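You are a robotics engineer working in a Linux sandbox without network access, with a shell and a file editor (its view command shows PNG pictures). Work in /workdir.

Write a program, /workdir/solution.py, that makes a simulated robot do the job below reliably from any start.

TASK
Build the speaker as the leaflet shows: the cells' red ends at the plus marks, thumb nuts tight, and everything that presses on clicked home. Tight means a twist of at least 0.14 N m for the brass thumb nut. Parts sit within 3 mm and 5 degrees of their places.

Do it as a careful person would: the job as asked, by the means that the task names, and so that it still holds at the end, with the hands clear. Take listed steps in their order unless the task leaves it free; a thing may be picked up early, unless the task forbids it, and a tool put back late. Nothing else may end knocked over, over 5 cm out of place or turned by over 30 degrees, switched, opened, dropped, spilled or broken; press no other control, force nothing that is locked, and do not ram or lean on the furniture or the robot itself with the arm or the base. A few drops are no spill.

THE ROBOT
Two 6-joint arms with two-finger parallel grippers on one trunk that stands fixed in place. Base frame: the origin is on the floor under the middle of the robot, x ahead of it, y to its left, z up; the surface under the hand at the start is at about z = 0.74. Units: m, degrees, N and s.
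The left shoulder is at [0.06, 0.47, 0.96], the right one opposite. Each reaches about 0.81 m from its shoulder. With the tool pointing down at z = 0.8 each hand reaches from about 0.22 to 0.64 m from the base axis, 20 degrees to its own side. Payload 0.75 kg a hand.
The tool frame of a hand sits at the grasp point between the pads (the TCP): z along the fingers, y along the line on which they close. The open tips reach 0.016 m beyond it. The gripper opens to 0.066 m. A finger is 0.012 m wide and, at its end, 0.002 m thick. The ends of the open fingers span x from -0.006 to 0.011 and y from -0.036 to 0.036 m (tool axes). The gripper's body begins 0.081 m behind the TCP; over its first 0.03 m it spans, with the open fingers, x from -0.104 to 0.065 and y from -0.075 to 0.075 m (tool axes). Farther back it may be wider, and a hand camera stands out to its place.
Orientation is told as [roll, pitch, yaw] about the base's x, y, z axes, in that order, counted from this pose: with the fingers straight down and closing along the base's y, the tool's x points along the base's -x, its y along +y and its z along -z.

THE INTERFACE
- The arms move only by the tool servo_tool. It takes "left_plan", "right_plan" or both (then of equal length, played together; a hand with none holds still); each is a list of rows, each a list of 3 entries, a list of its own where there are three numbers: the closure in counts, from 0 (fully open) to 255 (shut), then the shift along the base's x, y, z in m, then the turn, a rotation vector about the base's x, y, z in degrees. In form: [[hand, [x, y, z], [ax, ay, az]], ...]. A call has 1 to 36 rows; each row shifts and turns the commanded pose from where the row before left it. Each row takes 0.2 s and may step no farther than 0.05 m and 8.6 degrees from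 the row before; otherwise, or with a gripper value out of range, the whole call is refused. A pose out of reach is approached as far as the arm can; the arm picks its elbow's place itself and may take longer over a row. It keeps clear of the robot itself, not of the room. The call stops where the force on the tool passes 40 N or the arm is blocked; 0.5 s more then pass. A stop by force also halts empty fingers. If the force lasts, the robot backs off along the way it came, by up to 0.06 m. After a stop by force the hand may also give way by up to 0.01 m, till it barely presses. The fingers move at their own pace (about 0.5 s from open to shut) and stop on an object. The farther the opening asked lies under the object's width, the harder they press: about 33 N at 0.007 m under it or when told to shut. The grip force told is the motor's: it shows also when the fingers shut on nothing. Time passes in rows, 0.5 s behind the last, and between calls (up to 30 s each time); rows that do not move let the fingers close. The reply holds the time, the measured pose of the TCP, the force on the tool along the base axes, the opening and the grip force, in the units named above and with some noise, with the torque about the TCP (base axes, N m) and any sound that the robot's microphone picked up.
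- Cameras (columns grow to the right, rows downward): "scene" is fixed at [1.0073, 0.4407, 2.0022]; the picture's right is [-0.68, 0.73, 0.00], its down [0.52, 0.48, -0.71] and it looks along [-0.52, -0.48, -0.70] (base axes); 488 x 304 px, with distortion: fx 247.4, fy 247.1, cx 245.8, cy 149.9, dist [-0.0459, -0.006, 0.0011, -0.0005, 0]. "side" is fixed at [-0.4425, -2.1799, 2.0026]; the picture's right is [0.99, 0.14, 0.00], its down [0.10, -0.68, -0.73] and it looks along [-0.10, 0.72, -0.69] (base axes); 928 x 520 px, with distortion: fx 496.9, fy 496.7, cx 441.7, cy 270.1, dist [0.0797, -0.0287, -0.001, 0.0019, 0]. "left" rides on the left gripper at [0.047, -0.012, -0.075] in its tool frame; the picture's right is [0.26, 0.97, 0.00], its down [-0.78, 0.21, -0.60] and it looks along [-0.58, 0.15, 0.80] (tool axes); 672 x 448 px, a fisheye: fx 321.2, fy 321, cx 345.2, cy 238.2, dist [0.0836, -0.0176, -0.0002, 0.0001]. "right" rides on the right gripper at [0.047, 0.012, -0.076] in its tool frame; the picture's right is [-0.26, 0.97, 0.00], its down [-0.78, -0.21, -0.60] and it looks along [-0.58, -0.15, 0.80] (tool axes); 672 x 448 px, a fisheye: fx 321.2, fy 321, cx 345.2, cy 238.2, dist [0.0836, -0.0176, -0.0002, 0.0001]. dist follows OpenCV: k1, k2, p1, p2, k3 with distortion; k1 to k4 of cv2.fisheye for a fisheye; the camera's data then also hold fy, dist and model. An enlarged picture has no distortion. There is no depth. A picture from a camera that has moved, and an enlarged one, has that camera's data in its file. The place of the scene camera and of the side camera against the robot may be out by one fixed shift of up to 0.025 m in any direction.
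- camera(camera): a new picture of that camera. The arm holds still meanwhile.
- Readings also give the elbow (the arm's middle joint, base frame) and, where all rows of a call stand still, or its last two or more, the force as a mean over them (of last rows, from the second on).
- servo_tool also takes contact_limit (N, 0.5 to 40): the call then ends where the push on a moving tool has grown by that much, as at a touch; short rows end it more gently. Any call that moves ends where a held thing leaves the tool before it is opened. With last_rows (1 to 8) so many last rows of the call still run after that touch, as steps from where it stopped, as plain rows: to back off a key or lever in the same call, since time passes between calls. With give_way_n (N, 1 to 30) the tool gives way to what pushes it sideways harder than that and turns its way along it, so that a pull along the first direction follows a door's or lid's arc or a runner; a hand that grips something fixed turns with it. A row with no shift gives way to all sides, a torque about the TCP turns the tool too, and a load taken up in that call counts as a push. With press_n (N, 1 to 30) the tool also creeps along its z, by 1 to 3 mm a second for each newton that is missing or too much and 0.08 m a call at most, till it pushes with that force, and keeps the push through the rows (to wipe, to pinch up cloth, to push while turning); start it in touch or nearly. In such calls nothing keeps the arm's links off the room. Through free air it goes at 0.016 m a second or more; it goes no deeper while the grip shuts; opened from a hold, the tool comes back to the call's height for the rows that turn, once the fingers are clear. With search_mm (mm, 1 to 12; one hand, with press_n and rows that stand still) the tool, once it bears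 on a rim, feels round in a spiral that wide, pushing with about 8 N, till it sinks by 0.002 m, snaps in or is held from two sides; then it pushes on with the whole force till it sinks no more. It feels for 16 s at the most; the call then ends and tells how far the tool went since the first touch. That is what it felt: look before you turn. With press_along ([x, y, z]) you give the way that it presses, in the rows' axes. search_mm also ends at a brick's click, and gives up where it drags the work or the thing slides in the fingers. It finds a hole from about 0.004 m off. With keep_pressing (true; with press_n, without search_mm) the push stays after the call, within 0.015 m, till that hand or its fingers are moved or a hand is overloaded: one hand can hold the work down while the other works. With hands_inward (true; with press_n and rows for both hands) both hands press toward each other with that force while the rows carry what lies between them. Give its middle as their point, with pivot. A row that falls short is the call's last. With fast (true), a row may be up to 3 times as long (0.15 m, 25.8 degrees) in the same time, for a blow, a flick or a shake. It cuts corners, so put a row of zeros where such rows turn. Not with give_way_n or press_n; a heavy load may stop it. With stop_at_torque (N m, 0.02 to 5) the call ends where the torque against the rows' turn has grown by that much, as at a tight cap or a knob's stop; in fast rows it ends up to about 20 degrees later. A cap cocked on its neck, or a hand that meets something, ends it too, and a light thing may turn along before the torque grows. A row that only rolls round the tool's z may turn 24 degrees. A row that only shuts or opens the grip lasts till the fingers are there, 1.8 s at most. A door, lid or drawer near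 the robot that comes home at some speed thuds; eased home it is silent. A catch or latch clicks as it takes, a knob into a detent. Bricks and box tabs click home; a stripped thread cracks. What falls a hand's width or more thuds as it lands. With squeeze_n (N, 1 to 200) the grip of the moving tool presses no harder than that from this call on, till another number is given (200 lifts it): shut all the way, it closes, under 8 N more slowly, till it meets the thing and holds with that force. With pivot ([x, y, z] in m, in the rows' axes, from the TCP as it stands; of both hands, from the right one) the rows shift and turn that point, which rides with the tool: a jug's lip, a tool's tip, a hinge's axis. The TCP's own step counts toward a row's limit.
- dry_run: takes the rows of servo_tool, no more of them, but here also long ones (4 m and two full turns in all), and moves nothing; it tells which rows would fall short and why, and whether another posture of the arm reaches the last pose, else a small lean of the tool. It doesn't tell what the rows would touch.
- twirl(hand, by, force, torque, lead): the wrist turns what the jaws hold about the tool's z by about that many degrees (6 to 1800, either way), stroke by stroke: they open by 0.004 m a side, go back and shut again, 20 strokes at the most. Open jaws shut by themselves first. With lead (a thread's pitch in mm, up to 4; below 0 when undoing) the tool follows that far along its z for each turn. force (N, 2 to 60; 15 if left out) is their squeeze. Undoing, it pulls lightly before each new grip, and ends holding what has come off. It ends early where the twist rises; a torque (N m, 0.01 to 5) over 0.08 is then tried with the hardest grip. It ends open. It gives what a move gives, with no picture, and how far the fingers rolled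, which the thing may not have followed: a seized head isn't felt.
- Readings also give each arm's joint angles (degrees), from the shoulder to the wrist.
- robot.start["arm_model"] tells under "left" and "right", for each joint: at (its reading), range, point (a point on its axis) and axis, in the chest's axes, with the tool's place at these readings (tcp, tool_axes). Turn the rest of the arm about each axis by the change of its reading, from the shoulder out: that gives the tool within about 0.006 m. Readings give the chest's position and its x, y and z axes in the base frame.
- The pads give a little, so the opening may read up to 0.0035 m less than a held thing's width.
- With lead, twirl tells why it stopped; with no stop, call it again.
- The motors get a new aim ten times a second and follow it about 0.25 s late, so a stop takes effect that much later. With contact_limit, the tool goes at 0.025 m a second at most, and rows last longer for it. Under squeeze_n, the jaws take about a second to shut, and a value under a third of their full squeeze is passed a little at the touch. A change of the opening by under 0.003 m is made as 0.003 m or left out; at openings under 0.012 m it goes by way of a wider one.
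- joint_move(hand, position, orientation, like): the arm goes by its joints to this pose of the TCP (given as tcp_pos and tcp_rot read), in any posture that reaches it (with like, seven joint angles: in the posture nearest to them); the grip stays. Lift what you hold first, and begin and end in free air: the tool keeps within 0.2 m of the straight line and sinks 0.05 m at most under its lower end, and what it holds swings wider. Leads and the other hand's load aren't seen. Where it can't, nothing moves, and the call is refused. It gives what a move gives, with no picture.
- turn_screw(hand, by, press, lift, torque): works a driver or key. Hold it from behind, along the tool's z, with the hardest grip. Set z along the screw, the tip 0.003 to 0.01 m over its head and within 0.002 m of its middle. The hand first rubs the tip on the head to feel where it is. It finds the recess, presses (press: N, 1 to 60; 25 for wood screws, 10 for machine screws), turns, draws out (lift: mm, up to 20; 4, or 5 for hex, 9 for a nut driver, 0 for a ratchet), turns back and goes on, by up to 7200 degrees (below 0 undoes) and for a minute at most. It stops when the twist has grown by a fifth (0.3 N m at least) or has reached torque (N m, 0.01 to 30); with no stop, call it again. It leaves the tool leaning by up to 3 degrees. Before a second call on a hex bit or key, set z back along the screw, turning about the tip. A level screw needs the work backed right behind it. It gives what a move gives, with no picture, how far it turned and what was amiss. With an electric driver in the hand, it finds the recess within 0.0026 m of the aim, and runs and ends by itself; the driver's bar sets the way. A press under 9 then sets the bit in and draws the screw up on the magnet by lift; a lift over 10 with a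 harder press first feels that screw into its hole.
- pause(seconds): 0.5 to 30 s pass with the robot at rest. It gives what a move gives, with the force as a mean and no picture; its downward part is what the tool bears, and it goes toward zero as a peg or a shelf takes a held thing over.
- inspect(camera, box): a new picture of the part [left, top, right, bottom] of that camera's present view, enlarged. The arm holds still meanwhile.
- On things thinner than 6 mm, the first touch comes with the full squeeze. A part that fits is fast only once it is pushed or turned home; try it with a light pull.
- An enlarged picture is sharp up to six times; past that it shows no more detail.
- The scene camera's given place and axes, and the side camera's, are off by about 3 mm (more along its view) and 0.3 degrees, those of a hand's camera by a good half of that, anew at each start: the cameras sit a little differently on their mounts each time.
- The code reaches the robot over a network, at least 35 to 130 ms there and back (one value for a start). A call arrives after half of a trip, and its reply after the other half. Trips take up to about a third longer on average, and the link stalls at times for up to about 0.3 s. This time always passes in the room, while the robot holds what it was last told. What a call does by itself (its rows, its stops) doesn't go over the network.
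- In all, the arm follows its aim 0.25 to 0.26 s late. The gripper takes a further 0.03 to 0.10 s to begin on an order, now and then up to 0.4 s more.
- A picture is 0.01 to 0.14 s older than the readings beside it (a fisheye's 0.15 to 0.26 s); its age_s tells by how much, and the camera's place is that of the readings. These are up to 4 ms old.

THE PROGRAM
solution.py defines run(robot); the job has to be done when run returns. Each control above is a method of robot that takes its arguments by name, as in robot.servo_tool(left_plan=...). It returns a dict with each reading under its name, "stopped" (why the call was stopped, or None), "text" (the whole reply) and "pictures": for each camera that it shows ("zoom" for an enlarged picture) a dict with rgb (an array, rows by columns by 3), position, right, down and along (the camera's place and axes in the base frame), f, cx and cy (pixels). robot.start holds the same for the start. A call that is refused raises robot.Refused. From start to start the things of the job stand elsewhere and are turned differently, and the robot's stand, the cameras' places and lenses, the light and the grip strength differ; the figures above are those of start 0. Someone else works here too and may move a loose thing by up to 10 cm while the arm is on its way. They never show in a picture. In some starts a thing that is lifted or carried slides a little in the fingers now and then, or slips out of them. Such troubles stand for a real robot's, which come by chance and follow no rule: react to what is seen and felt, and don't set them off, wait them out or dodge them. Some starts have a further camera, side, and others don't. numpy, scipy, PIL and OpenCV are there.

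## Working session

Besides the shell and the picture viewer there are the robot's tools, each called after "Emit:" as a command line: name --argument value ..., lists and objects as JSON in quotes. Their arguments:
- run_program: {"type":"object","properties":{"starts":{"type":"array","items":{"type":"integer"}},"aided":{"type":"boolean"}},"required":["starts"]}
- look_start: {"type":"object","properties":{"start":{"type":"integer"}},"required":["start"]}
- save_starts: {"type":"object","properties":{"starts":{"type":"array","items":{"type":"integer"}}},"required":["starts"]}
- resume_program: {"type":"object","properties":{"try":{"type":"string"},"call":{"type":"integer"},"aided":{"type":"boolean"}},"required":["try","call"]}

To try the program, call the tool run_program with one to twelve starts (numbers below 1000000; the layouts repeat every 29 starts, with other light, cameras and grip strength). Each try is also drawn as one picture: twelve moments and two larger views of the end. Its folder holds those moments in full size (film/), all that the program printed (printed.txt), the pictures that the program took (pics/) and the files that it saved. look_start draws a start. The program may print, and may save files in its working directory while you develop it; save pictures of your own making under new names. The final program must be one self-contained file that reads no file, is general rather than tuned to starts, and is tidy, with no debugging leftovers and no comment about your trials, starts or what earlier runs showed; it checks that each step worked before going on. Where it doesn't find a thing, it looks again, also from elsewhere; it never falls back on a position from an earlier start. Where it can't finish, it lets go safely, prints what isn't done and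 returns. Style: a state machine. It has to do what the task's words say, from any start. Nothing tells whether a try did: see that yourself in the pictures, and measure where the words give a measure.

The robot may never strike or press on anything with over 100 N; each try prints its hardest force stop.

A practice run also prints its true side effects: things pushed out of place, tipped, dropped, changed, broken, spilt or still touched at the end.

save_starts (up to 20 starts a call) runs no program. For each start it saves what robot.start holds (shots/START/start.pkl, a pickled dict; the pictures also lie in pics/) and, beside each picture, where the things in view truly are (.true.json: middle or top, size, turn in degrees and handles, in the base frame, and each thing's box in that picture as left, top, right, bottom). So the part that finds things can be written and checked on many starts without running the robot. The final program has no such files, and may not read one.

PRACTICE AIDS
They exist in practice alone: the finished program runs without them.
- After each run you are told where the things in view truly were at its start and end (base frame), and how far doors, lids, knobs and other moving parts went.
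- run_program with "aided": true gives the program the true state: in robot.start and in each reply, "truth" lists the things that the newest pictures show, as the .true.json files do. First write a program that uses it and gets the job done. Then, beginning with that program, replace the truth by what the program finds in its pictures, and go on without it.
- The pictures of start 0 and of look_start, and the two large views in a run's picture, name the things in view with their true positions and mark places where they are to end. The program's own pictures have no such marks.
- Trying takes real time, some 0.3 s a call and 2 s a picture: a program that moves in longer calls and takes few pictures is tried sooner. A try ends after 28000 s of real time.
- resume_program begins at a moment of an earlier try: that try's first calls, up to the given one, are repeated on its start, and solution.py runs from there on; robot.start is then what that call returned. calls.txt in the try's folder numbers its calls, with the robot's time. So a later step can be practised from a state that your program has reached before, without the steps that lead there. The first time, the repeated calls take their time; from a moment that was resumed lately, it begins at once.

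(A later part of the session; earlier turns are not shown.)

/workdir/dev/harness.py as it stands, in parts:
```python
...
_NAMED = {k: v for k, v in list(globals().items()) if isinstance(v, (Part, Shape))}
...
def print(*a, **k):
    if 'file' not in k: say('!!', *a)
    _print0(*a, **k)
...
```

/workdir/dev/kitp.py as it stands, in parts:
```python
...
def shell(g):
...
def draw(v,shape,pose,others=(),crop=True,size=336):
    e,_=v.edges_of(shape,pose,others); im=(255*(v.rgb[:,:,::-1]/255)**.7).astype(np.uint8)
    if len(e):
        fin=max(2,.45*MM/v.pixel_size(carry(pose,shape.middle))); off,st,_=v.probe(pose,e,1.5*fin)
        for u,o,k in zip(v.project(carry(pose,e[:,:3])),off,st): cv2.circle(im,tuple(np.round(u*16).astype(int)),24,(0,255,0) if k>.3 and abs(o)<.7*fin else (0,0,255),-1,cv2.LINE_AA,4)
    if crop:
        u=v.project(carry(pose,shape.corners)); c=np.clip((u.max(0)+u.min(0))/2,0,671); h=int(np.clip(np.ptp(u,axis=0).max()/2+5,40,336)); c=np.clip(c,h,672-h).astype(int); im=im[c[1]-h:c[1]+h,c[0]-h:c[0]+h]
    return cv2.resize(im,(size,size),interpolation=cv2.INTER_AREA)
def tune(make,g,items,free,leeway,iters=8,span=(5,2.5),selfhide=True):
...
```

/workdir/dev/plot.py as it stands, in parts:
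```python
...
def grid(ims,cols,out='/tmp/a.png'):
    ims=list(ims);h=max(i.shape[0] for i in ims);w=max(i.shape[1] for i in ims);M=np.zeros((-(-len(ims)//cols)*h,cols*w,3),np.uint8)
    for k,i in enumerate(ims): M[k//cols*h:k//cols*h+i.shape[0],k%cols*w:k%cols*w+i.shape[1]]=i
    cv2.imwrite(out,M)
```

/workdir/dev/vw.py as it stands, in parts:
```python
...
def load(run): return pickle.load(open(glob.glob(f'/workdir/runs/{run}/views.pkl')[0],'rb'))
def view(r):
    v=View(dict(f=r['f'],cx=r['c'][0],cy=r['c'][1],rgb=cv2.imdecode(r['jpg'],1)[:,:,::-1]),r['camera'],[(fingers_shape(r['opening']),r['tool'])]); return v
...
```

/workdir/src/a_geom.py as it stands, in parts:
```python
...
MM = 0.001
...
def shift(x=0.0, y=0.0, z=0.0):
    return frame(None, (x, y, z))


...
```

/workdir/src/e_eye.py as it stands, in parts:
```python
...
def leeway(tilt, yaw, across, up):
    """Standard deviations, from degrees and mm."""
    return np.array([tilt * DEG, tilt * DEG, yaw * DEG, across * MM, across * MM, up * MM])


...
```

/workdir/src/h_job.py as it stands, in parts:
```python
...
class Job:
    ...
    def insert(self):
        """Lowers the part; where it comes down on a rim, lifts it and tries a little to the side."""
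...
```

View /tmp/a.png

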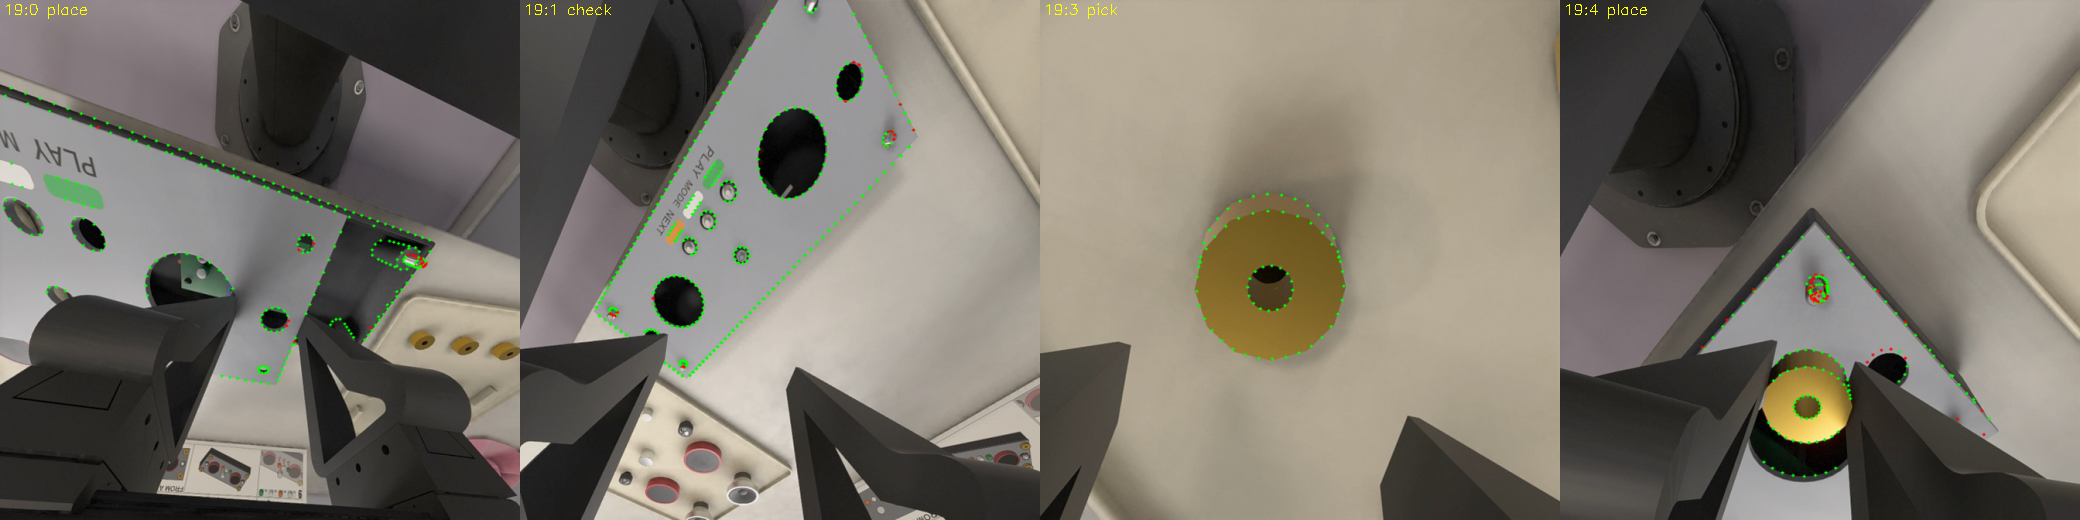

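```bash
cd /workdir; cat dev/kitp.py; python3 - <<'E'
import json,glob
seen={}
for f in glob.glob('shots/*/pics/*.true.json')[:200]+glob.glob('shots/*/*.true.json')[:200]:
    d=json.load(open(f)); 
    for t in (d if isinstance(d,list) else d.get('things',[])):
        seen.setdefault(t['name'],t)
for k,t in seen.items(): print({a:b for a,b in t.items() if a!='box'})
E
python3 dev/vw.py 023_start19,022_start19 "[0,4]" 800 2 nofit
```

```text
import sys,pickle,signal; sys.path.insert(0,'/workdir'); signal.alarm(500)
from solution import *
from plot import grid
np.set_printoptions(precision=2,suppress=True,linewidth=200)
def turned(name,profile,rings,count=32):
    r=max(p[0] for p in profile); s=Shape(name,(-r,-r,0),(r,r,profile[-1][1])); s.lathe(profile,count=count)
    for rr,z in rings: s.circle(0,0,z,rr,count//2)
    top=[p for p in profile if p[0]>.8*r][-1]; t=Shape('',(0,0,0),(1,1,1)); t.circle(0,0,top[1],top[0],24); s.top_lines+=t.lines
    return s
def hand(g,w):
    s=Shape('fingers',(-10,-40,-10),(12,40,17))
    for k in(-1,1):
        f=lambda x,y,z:(x,k*(w*500+y),z)
        s.block([f(g['a'],0,g['z']),f(g['b'],0,g['z']),f(g['a'],1.5,g['z']),f(g['b'],1.5,g['z']),f(19,0,-32),f(19,23.5,-32),f(-21,0,-32),f(-21,23.5,-32)])
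        s.block([f(x,y,z) for x in(-30,25) for y in(0,33) for z in(-62,-40)])
        s.mark(stroke(f(g['a'],0,g['z']),f(g['b'],0,g['z']),8)); s.mark(stroke(f(g['b'],g['i0'],g['z']),f(g['b2'],g['i1'],-10),12)); s.mark(stroke(f(g['a'],g['o0'],g['z']),f(g['a2'],g['o1'],-10),12))
    return s
GH=dict(a=8.7,b=-1.6,z=16.8,i0=0.2,i1=3.3,b2=-12,o0=1.2,o1=13,a2=14.1)
def shell(g):
    s=Shape('shell',(-130,-55,0),(130,55,58)); H=g['H'];W=g['W']
    s.block(box_corners((-130,-55,0),(130,55,g['F'])))
    s.rectangle(0,0,H,130,55,8); s.rectangle(0,0,0,130,55,8,False)
    for k in(-1,1):
        s.box(k*(130-W/2),0,W/2,55,0,H); s.box(0,k*(55-W/2),130,W/2,0,H)
        s.mark(stroke((k*(130-W),-30,H),(k*(130-W),30,H),4),False); s.mark(stroke((-100,k*(55-W),H),(100,k*(55-W),H),10),False)
        a,b=g['ma'],g['mb'];x,y=k*g['px'],k*g['py']
        s.outline(np.array([(a,-b),(a,b),(b,b),(b,a),(-b,a),(-b,b),(-a,b),(-a,-b),(-b,-b),(-b,-a),(b,-a),(b,-b)])+[x,y],g['F']+.2)
        s.rectangle(-x,y,g['F']+.2,a,b); s.box(0,y,g['bx'],g['by'],3,g['BH'],7)
        for t in(-1,1):
            for cy in('cy1','cy2'): s.box(t*g['cx'],k*g[cy],g['ca'],g['cb'],3,g['CH'],6)
            s.box(t*g['kx'],y,g['ka'],g['kb'],3,g['KH'],4)
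            s.lathe([(g['qr'],4,0),(g['qr'],g['QH'],1)],t*g['qx'],k*g['qy'],8)
            s.lathe([(g['or_'],4,0),(g['or_'],g['OH'],1)],t*117,k*41,10); s.lathe([(g['sr'],g['OH'],1),(g['sr'],g['S1'],1),(g['tr'],g['ST'],1)],t*117,k*41,12)
            s.mark(stroke((t*130,k*55,0),(t*130,k*55,H),5),False)
        s.lathe([(g['pr2'],g['QH'],0),(g['pr2'],g['P1'],0),(g['pr'],g['PH'],1)],k*g['qx'],g['qy'],8)
    s.colour('red',[(k*54.3+dx,k*17.6+dy,4.5) for k in(-1,1) for dx,dy in((0,0),(3,0),(-3,0))]); s.colour('dark',[(x,y,44) for x in(-120,-60,0,60,120) for y in(-49,49)]+[(x,0,44) for x in(-122,-90,90,122)])
    return s
GS=dict(H=44,W=2.8,F=4,ma=6.7,mb=1.64,px=54.3,py=17.6,BH=7.5,bx=25,by=5,cx=21.1,cy1=28.8,cy2=6.4,CH=17.2,ca=3,cb=1.5,kx=34.7,KH=21.5,ka=.95,kb=5,qx=42,qy=22,QH=28.9,qr=3.8,OH=44,or_=7.5,sr=2.9,S1=57,ST=59.5,tr=1.8,PH=37,P1=33.5,pr=.8,pr2=2.1)
def panel(g):
    s=Shape('panel',(-130,-55,0),(130,55,4)); s.box(0,0,130,55,0,4,8); s.rectangle(0,0,0,130,55,16,False)
    for k in(-1,1):
        for t in(-1,1): s.circle(k*117,t*41,4,3.6,10)
        s.circle(k*114,0,4,8,14); s.circle(k*68,0,4,23.5,28)
    for x in(-24,0,24): s.circle(x,-20,4,6.2,10); s.mark(stroke((x-8,-37.85,4),(x+8,-37.85,4),4)); s.mark(stroke((x-8,-31.25,4),(x+8,-31.25,4),4))
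    s.circle(0,16,4,6.2,10)
    s.colour('green',[(-24+d,-34.5,4.2) for d in(-5,0,5)]); s.colour('orange',[(24+d,-34.5,4.2) for d in(-5,0,5)]); s.colour('grey',[(x,y,4.2) for x in(-100,100) for y in(-42,42)]+[(0,42,4.2)])
    return s
def board(g):
    T=g['T']; s=Shape('board',(-48,-30,0),(48,30,27)); s.box(0,0,48,30,0,T,5); s.rectangle(0,0,0,48,30,10,False)
    for k in(-1,1): s.circle(k*42,22,T,g['hr'],10)
    for x in(-24,0,24): s.lathe([(g['r1'],T,1),(g['r1'],g['h1'],1),(g['r2'],g['h1'],1),(g['r2'],g['h2'],1),(g['r3'],g['h3'],1)],x,-20,10)
    s.box(0,16,g['pw'],g['pw'],T,g['ph'],4); s.rectangle(0,16,T,g['pw'],g['pw'],5,False)
    s.lathe([(g['k1'],g['ph'],1),(g['k1'],g['j1'],1),(g['k2'],g['j1'],1),(g['k2'],g['j2'],1),(g['k3'],g['j3'],1)],0,16,10)
    for y in(g['cy1'],g['cy2']): s.lathe([(g['cr'],T,0),(g['cr'],g['ch'],1)],g['cx'],y,10)
    s.box(g['ix'],g['iy'],g['iw'],g['iw'],T,g['ih'],4)
    s.colour('green',[(x,y,2) for x,y in((-42,-12),(-42,10),(-25,22),(25,24),(42,8),(42,-22),(-12,-4),(12,-4))]); s.colour('blue',[(x,16+y,14.2) for x in(-6,6) for y in(-6,6)])
    return s
GB=dict(T=1.8,hr=2.7,r1=4,h1=20.5,r2=2.2,h2=24.5,r3=1.3,h3=27,pw=8,ph=13.8,k1=4,j1=20.5,k2=2.2,j2=24.5,k3=1.3,j3=27,cx=29,cy1=-2,cy2=10,cr=3.5,ch=11,ix=-29,iy=1,iw=7,ih=4.3)
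def cell(g):
    s=Shape('cell',(-32.5,-9,-9),(32.5,9,9)); s.lathe([(g['r'],-g['l'],1),(g['r'],g['b'],1),(g['r'],g['l'],1)],count=28,rotation=turn((0,np.pi/2,0))); return s
SMALL={
'thumb nut':(lambda g:turned('nut',[(g['r'],0,1),(g['r'],g['h'],1)],[(g['i'],g['h'])]),dict(r=10.8,h=13,i=3.3),['h','i']),
'driver':(lambda g:turned('driver',[(g['m'],0,1),(g['m'],g['mh'],1),(g['c0'],g['mh'],1),(g['c1'],g['ch'],1),(g['c1'],g['fh'],1),(26,g['fh'],1),(26,g['h'],1)],[(g['i'],g['h'])],40),dict(m=13,mh=10,c0=15,c1=23,ch=23,fh=27,h=39,i=22.5),['m','mh','c0','c1','ch','fh','i']),
'grille':(lambda g:turned('grille',[(g['r'],0,1),(g['r'],g['h'],1)],[(g['i'],g['ih'])],48),dict(r=29.6,h=16,i=26.5,ih=16),['h','i','ih']),
'tweeter':(lambda g:turned('tweeter',[(g['p'],0,1),(g['p'],g['ph'],0),(10.5,g['ph'],1),(10.5,g['h']-1,0),(9.7,g['h'],0)],[(g['i'],g['h'])]),dict(p=7.3,ph=8,h=19,i=7),['p','ph','h','i']),
'knob':(lambda g:turned('knob',[(11.5,0,1),(11.5,g['h']-g['c'],1),(g['t'],g['h'],1)],[]),dict(h=18,c=1,t=10.7),['c','t','h']),
'cap':(lambda g:turned('cap',[(7.5,0,1),(7.5,g['h']-g['c'],0),(g['t'],g['h'],1)],[]),dict(h=14,c=1.2,t=6.7),['c','t','h'])}
def draw(v,shape,pose,others=(),crop=True,size=336):
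    e,_=v.edges_of(shape,pose,others); im=(255*(v.rgb[:,:,::-1]/255)**.7).astype(np.uint8)
    if len(e):
        fin=max(2,.45*MM/v.pixel_size(carry(pose,shape.middle))); off,st,_=v.probe(pose,e,1.5*fin)
        for u,o,k in zip(v.project(carry(pose,e[:,:3])),off,st): cv2.circle(im,tuple(np.round(u*16).astype(int)),24,(0,255,0) if k>.3 and abs(o)<.7*fin else (0,0,255),-1,cv2.LINE_AA,4)
    if crop:
        u=v.project(carry(pose,shape.corners)); c=np.clip((u.max(0)+u.min(0))/2,0,671); h=int(np.clip(np.ptp(u,axis=0).max()/2+5,40,336)); c=np.clip(c,h,672-h).astype(int); im=im[c[1]-h:c[1]+h,c[0]-h:c[0]+h]
    return cv2.resize(im,(size,size),interpolation=cv2.INTER_AREA)
def tune(make,g,items,free,leeway,iters=8,span=(5,2.5),selfhide=True):
    g=dict(g); g0=dict(g)
    for it,sp in enumerate(np.geomspace(*span,iters)):
        H=np.eye(len(free))*2.;b=2.*np.array([g0[k]-g[k] for k in free],float);keep=[]; S=make(g); Ss=[make({**g,k:g[k]+1e-3}) for k in free]
        for item in items:
            v,pose=item[:2]
            if len(item)>2: S=make(g,item[2]); Ss=[make({**g,k:g[k]+1e-3},item[2]) for k in free]
            eye=carry(inverse(pose),v.camera[:3,3]); E=S.edges(eye); ok=(~S.hides(eye,E[:,:3])|(not selfhide))&v.shows(carry(pose,E[:,:3])); off,st,J=v.probe(pose,E[ok],sp)
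            Jg=[]
            for s2 in Ss:
                E2=s2.edges(eye); Jg.append(((E2[ok,:3]-E[ok,:3])@pose[:3,:3].T*J[:,3:]).sum(1)/1e-3 if len(E2)==len(E) else 0*off)
            Jg=np.array(Jg).T; w=st/(1+(off/(sp/2.5))**2)**2; A=J.T@(J*w[:,None])+np.diag(1/np.square(leeway)); B=J.T@(Jg*w[:,None]);Ai=np.linalg.inv(A);a=J.T@(w*off)
            H+=Jg.T@(Jg*w[:,None])-B.T@Ai@B; b+=Jg.T@(w*off)-B.T@Ai@a; keep.append((Ai,B,a,np.mean(st*(abs(off)<1.4))))
        d=np.linalg.solve(H,b)
        for k,x in zip(free,d): g[k]+=x
        for item,(Ai,B,a,_) in zip(items,keep): item[1]=nudge(item[1],Ai@(a-B@d))
    print('inl %.2f'%np.mean([k[3] for k in keep]),{k:round(float(g[k]),2) for k in g}); return g
def rough():
    s=Shape('shell',(-130,-55,0),(130,55,58)); s.block(box_corners((-130,-55,0),(130,55,44))); s.rectangle(0,0,44,130,55,6); s.rectangle(0,0,0,130,55,6,False)
    for k in(-1,1):
        for t in(-1,1): s.mark(stroke((t*130,k*55,0),(t*130,k*55,44),8),False)
    return s
{'name': 'speaker shell', 'centre': [0.445, 0.05, 0.77], 'size': [0.26, 0.11, 0.06], 'yaw': 173.0, 'tilt': 0, 'foot_top_z': [0.74, 0.8]}
{'name': 'amplifier board', 'centre': [0.43, 0.394, 0.766], 'size': [0.096, 0.06, 0.027], 'yaw': -81.0, 'tilt': 18, 'foot_top_z': [0.744, 0.788]}
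{'name': 'speaker front panel', 'centre': [0.56, 0.309, 0.76], 'size': [0.26, 0.11, 0.004], 'yaw': -92.0, 'tilt': 0, 'foot_top_z': [0.758, 0.762]}
{'name': 'speaker driver', 'centre': [0.586, -0.271, 0.763], 'size': [0.052, 0.052, 0.039], 'yaw': -94.0, 'tilt': 0, 'foot_top_z': [0.744, 0.783]}
{'name': 'lithium cell', 'centre': [0.479, 0.244, 0.753], 'size': [0.065, 0.018, 0.018], 'yaw': -92.0, 'tilt': 0, 'foot_top_z': [0.744, 0.762]}
{'name': 'brass thumb nut', 'centre': [0.376, 0.403, 0.75], 'size': [0.022, 0.022, 0.013], 'yaw': 88.0, 'tilt': 0, 'foot_top_z': [0.744, 0.757]}
{'name': 'round grille', 'centre': [0.501, -0.266, 0.752], 'size': [0.06, 0.058, 0.016], 'yaw': 86.0, 'tilt': 0, 'foot_top_z': [0.744, 0.76]}
{'name': 'tweeter', 'centre': [0.405, -0.157, 0.75], 'size': [0.021, 0.021, 0.022], 'yaw': -7.0, 'tilt': 91, 'foot_top_z': [0.736, 0.765]}
{'name': 'volume knob', 'centre': [0.43, -0.321, 0.753], 'size': [0.023, 0.023, 0.018], 'yaw': 86.0, 'tilt': 0, 'foot_top_z': [0.744, 0.762]}
{'name': 'green button cap', 'centre': [0.363, -0.444, 0.751], 'size': [0.015, 0.015, 0.014], 'yaw': 95.0, 'tilt': 0, 'foot_top_z': [0.744, 0.758]}
{'name': 'white button cap', 'centre': [0.326, -0.384, 0.751], 'size': [0.015, 0.015, 0.014], 'yaw': 147.0, 'tilt': 0, 'foot_top_z': [0.744, 0.758]}
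{'name': 'orange button cap', 'centre': [0.274, -0.419, 0.751], 'size': [0.015, 0.015, 0.014], 'yaw': 88.0, 'tilt': 0, 'foot_top_z': [0.744, 0.758]}
{'name': 'pink towel', 'centre': [0.56, 0.531, 0.757], 'corners': [[0.489, 0.617, 0.744], [0.503, 0.39, 0.743], [0.693, 0.463, 0.745], [0.545, 0.638, 0.743]], 'top_z': 0.801, 'own_corners': [[0.584, 0.545, 0.743], [0.489, 0.617, 0.744], [0.503, 0.39, 0.743], [0.693, 0.463, 0.745]], 'lies_open': 0.43}
```

View /tmp/a.png

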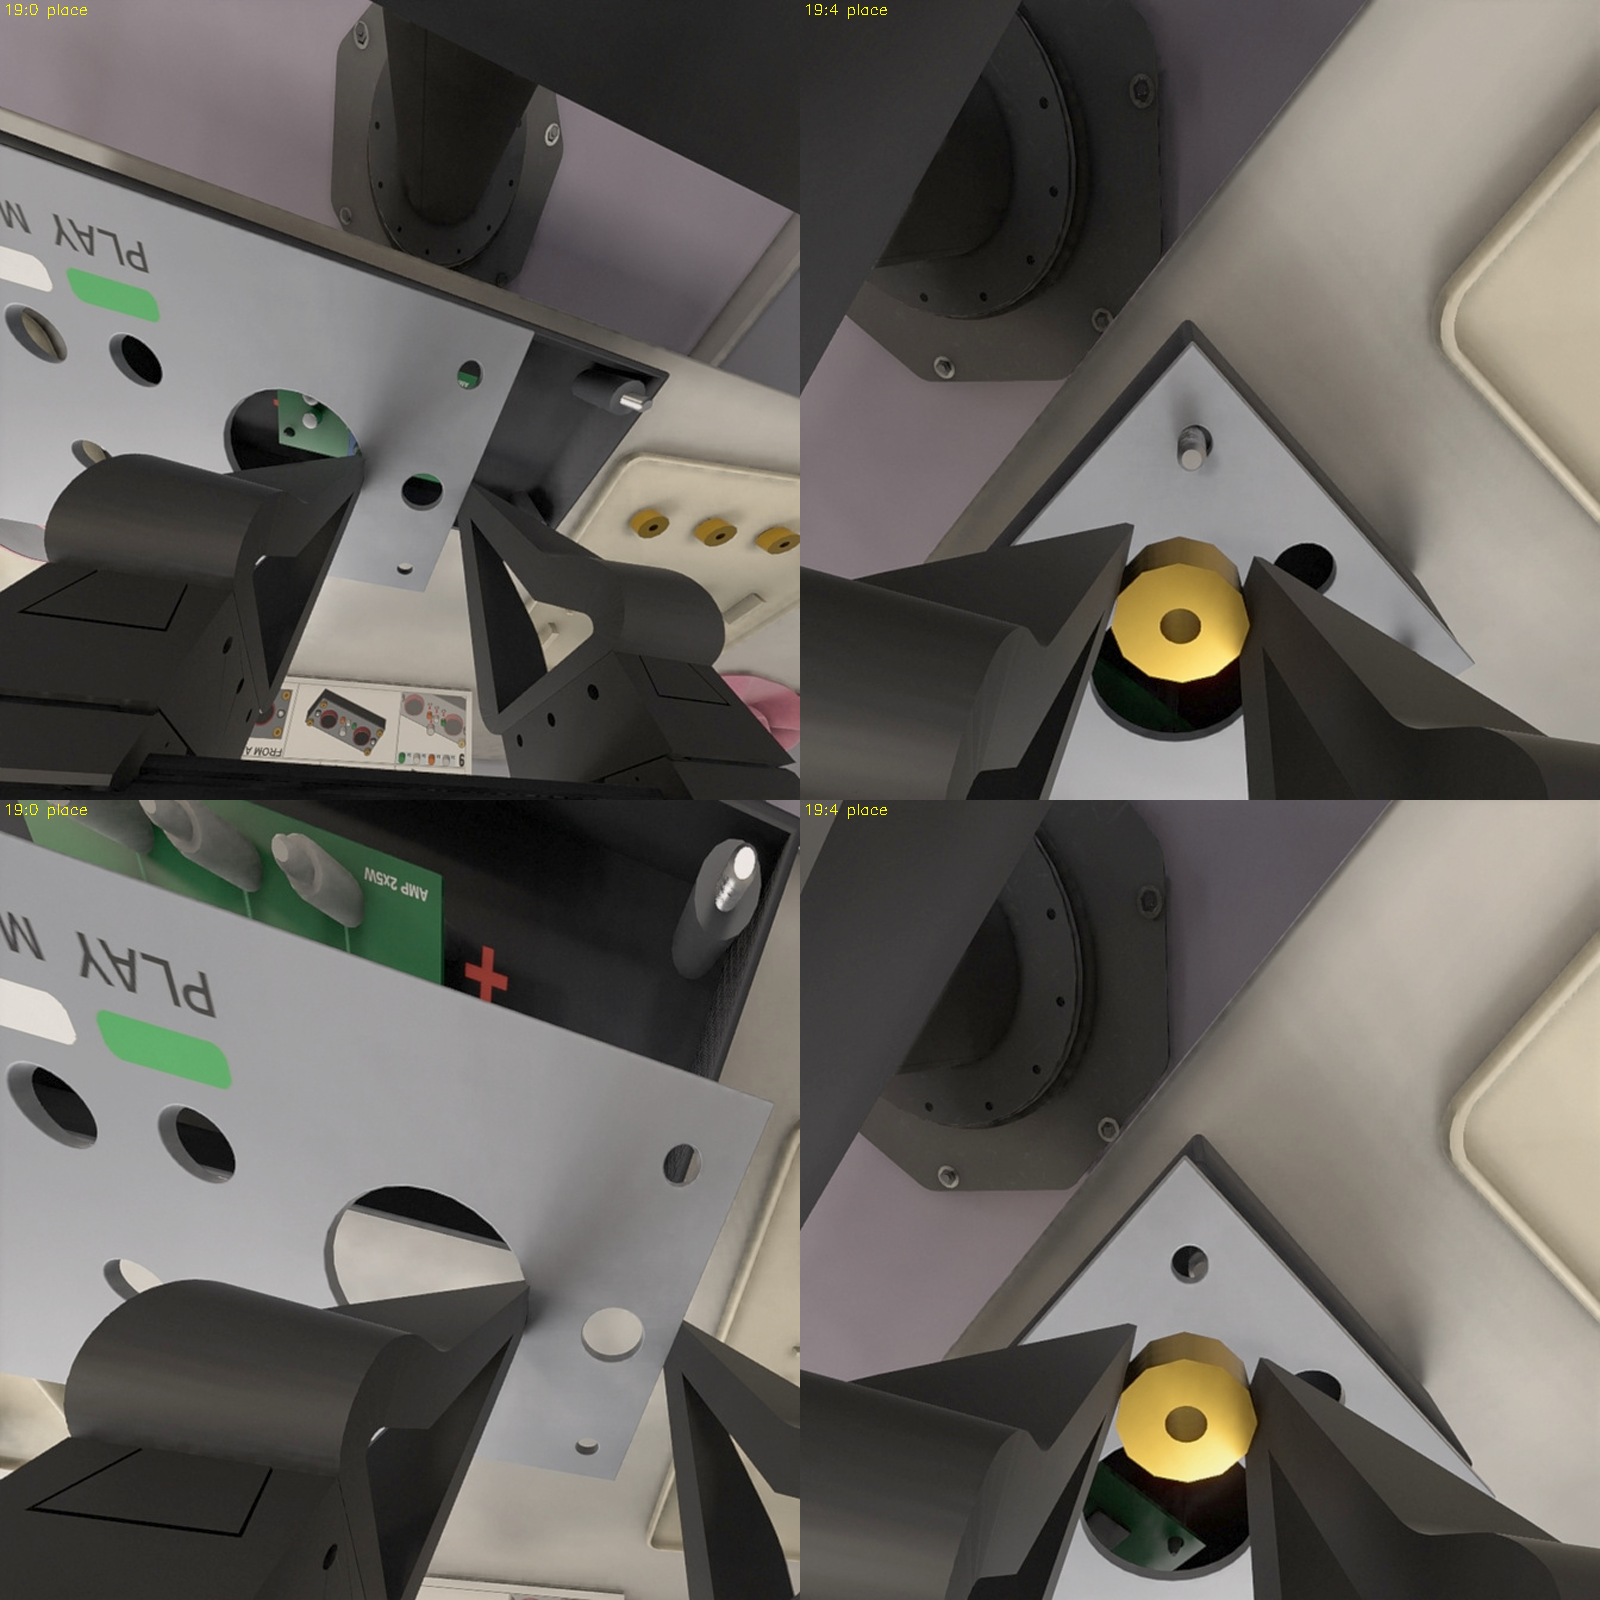

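```bash
cd /workdir; cat > dev/tn.py <<'E'
from vw import *
import vw, re
_k=open('/workdir/dev/kitp.py').read(); exec(_k[_k.index('def turned'):])
def items_of(runs,key,minscore=.7,cond=lambda r,f:True):
    out=[]
    for run in runs:
        for r in load(run):
            fs=[f for f in r['fits'] if f['shape']==key and f['score']>minscore and cond(r,f)]
            if fs:
                f=max(fs,key=lambda f:f['score']); v=view(r); v.covers+=[(vw._NAMED[n],p) for n,p in f['others']]; out.append([v,f['pose'].copy()])
    return out
__all__=[k for k in globals() if not k.startswith('__')]
E
cat > /tmp/t1.py <<'E'
import sys; sys.path.insert(0,'/workdir/dev')
from tn import *
runs=['018_start3','018_start8','018_start19','018_start25','022_start19','023_start19']
for dz,H in ((2.5,44.5),(2.5,46)):
    I=items_of(runs,'SHELL',.6,lambda r,f:r['camera'][2,3]<1.0)
    print(len(I))
    for it in I: it[1]=it[1]@shift(z=-dz*MM)
    g=dict(H=H,W=2.8,F=3.3+dz,ma=6.85,mb=1.8,px=54,py=17.55,BH=7.1+dz,bx=25,by=4.9,cx=21,cy1=28.6,cy2=6.45,CH=16.6+dz,ca=3,cb=1.5,kx=34.5,KH=20.9+dz,ka=1.15,kb=5,qx=42,qy=22,QH=30.5,qr=3.7,OH=46,or_=7.5,sr=2.6,S1=59.3,ST=60,tr=2.1,PH=36.2+dz,P1=33.5+dz,pr=.9,pr2=2.0)
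    g=tune(shell,g,I,[k for k in g if k not in('qx','qy','QH')],leeway(1,1,2,3),8,(6,2.5))
    print(np.round([it[1][2,3]*1e3 for it in I],1))
grid([draw(I[k][0],shell(g),I[k][1],crop=False,size=500) for k in (0,3,8,12,len(I)-2,len(I)-1)],3)
E
timeout 550 python3 /tmp/t1.py
```

```text
37
inl 0.89 {'H': 44.02, 'W': 2.53, 'F': 5.52, 'ma': 6.73, 'mb': 1.69, 'px': 54.03, 'py': 17.53, 'BH': 9.19, 'bx': 24.89, 'by': 4.9, 'cx': 20.97, 'cy1': 28.58, 'cy2': 6.37, 'CH': 18.9, 'ca': 2.92, 'cb': 1.42, 'kx': 34.52, 'KH': 23.1, 'ka': 1.01, 'kb': 4.97, 'qx': 42.0, 'qy': 22.0, 'QH': 30.5, 'qr': 3.78, 'OH': 45.72, 'or_': 7.5, 'sr': 2.73, 'S1': 59.14, 'ST': 59.57, 'tr': 2.11, 'PH': 38.39, 'P1': 35.57, 'pr': 0.76, 'pr2': 2.06}
[738.3 738.2 737.8 737.1 738.5 738.9 738.9 738.4 740.2 737.6 738.4 737.9 738.6 738.8 738.7 739.  738.9 739.1 737.7 738.  737.5 736.4 738.2 737.  737.8 742.7 742.9 738.2 737.7 738.6 738.6 738.6 738.6
 738.6 738.4 744.4 742.1]
37
inl 0.89 {'H': 44.06, 'W': 2.49, 'F': 5.53, 'ma': 6.73, 'mb': 1.69, 'px': 54.03, 'py': 17.54, 'BH': 9.21, 'bx': 24.89, 'by': 4.91, 'cx': 20.97, 'cy1': 28.59, 'cy2': 6.37, 'CH': 18.92, 'ca': 2.92, 'cb': 1.42, 'kx': 34.52, 'KH': 23.11, 'ka': 1.01, 'kb': 4.97, 'qx': 42.0, 'qy': 22.0, 'QH': 30.5, 'qr': 3.78, 'OH': 45.74, 'or_': 7.49, 'sr': 2.72, 'S1': 59.17, 'ST': 59.59, 'tr': 2.13, 'PH': 38.4, 'P1': 35.57, 'pr': 0.76, 'pr2': 2.06}
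[738.3 738.1 737.8 737.1 738.5 738.9 738.9 738.4 740.1 737.5 738.4 737.9 738.6 738.8 738.7 738.9 738.8 739.  737.7 737.9 737.5 736.4 738.2 737.  737.8 742.7 742.9 738.2 737.7 738.6 738.5 738.5 738.6
 738.6 738.4 744.3 742.3]
```

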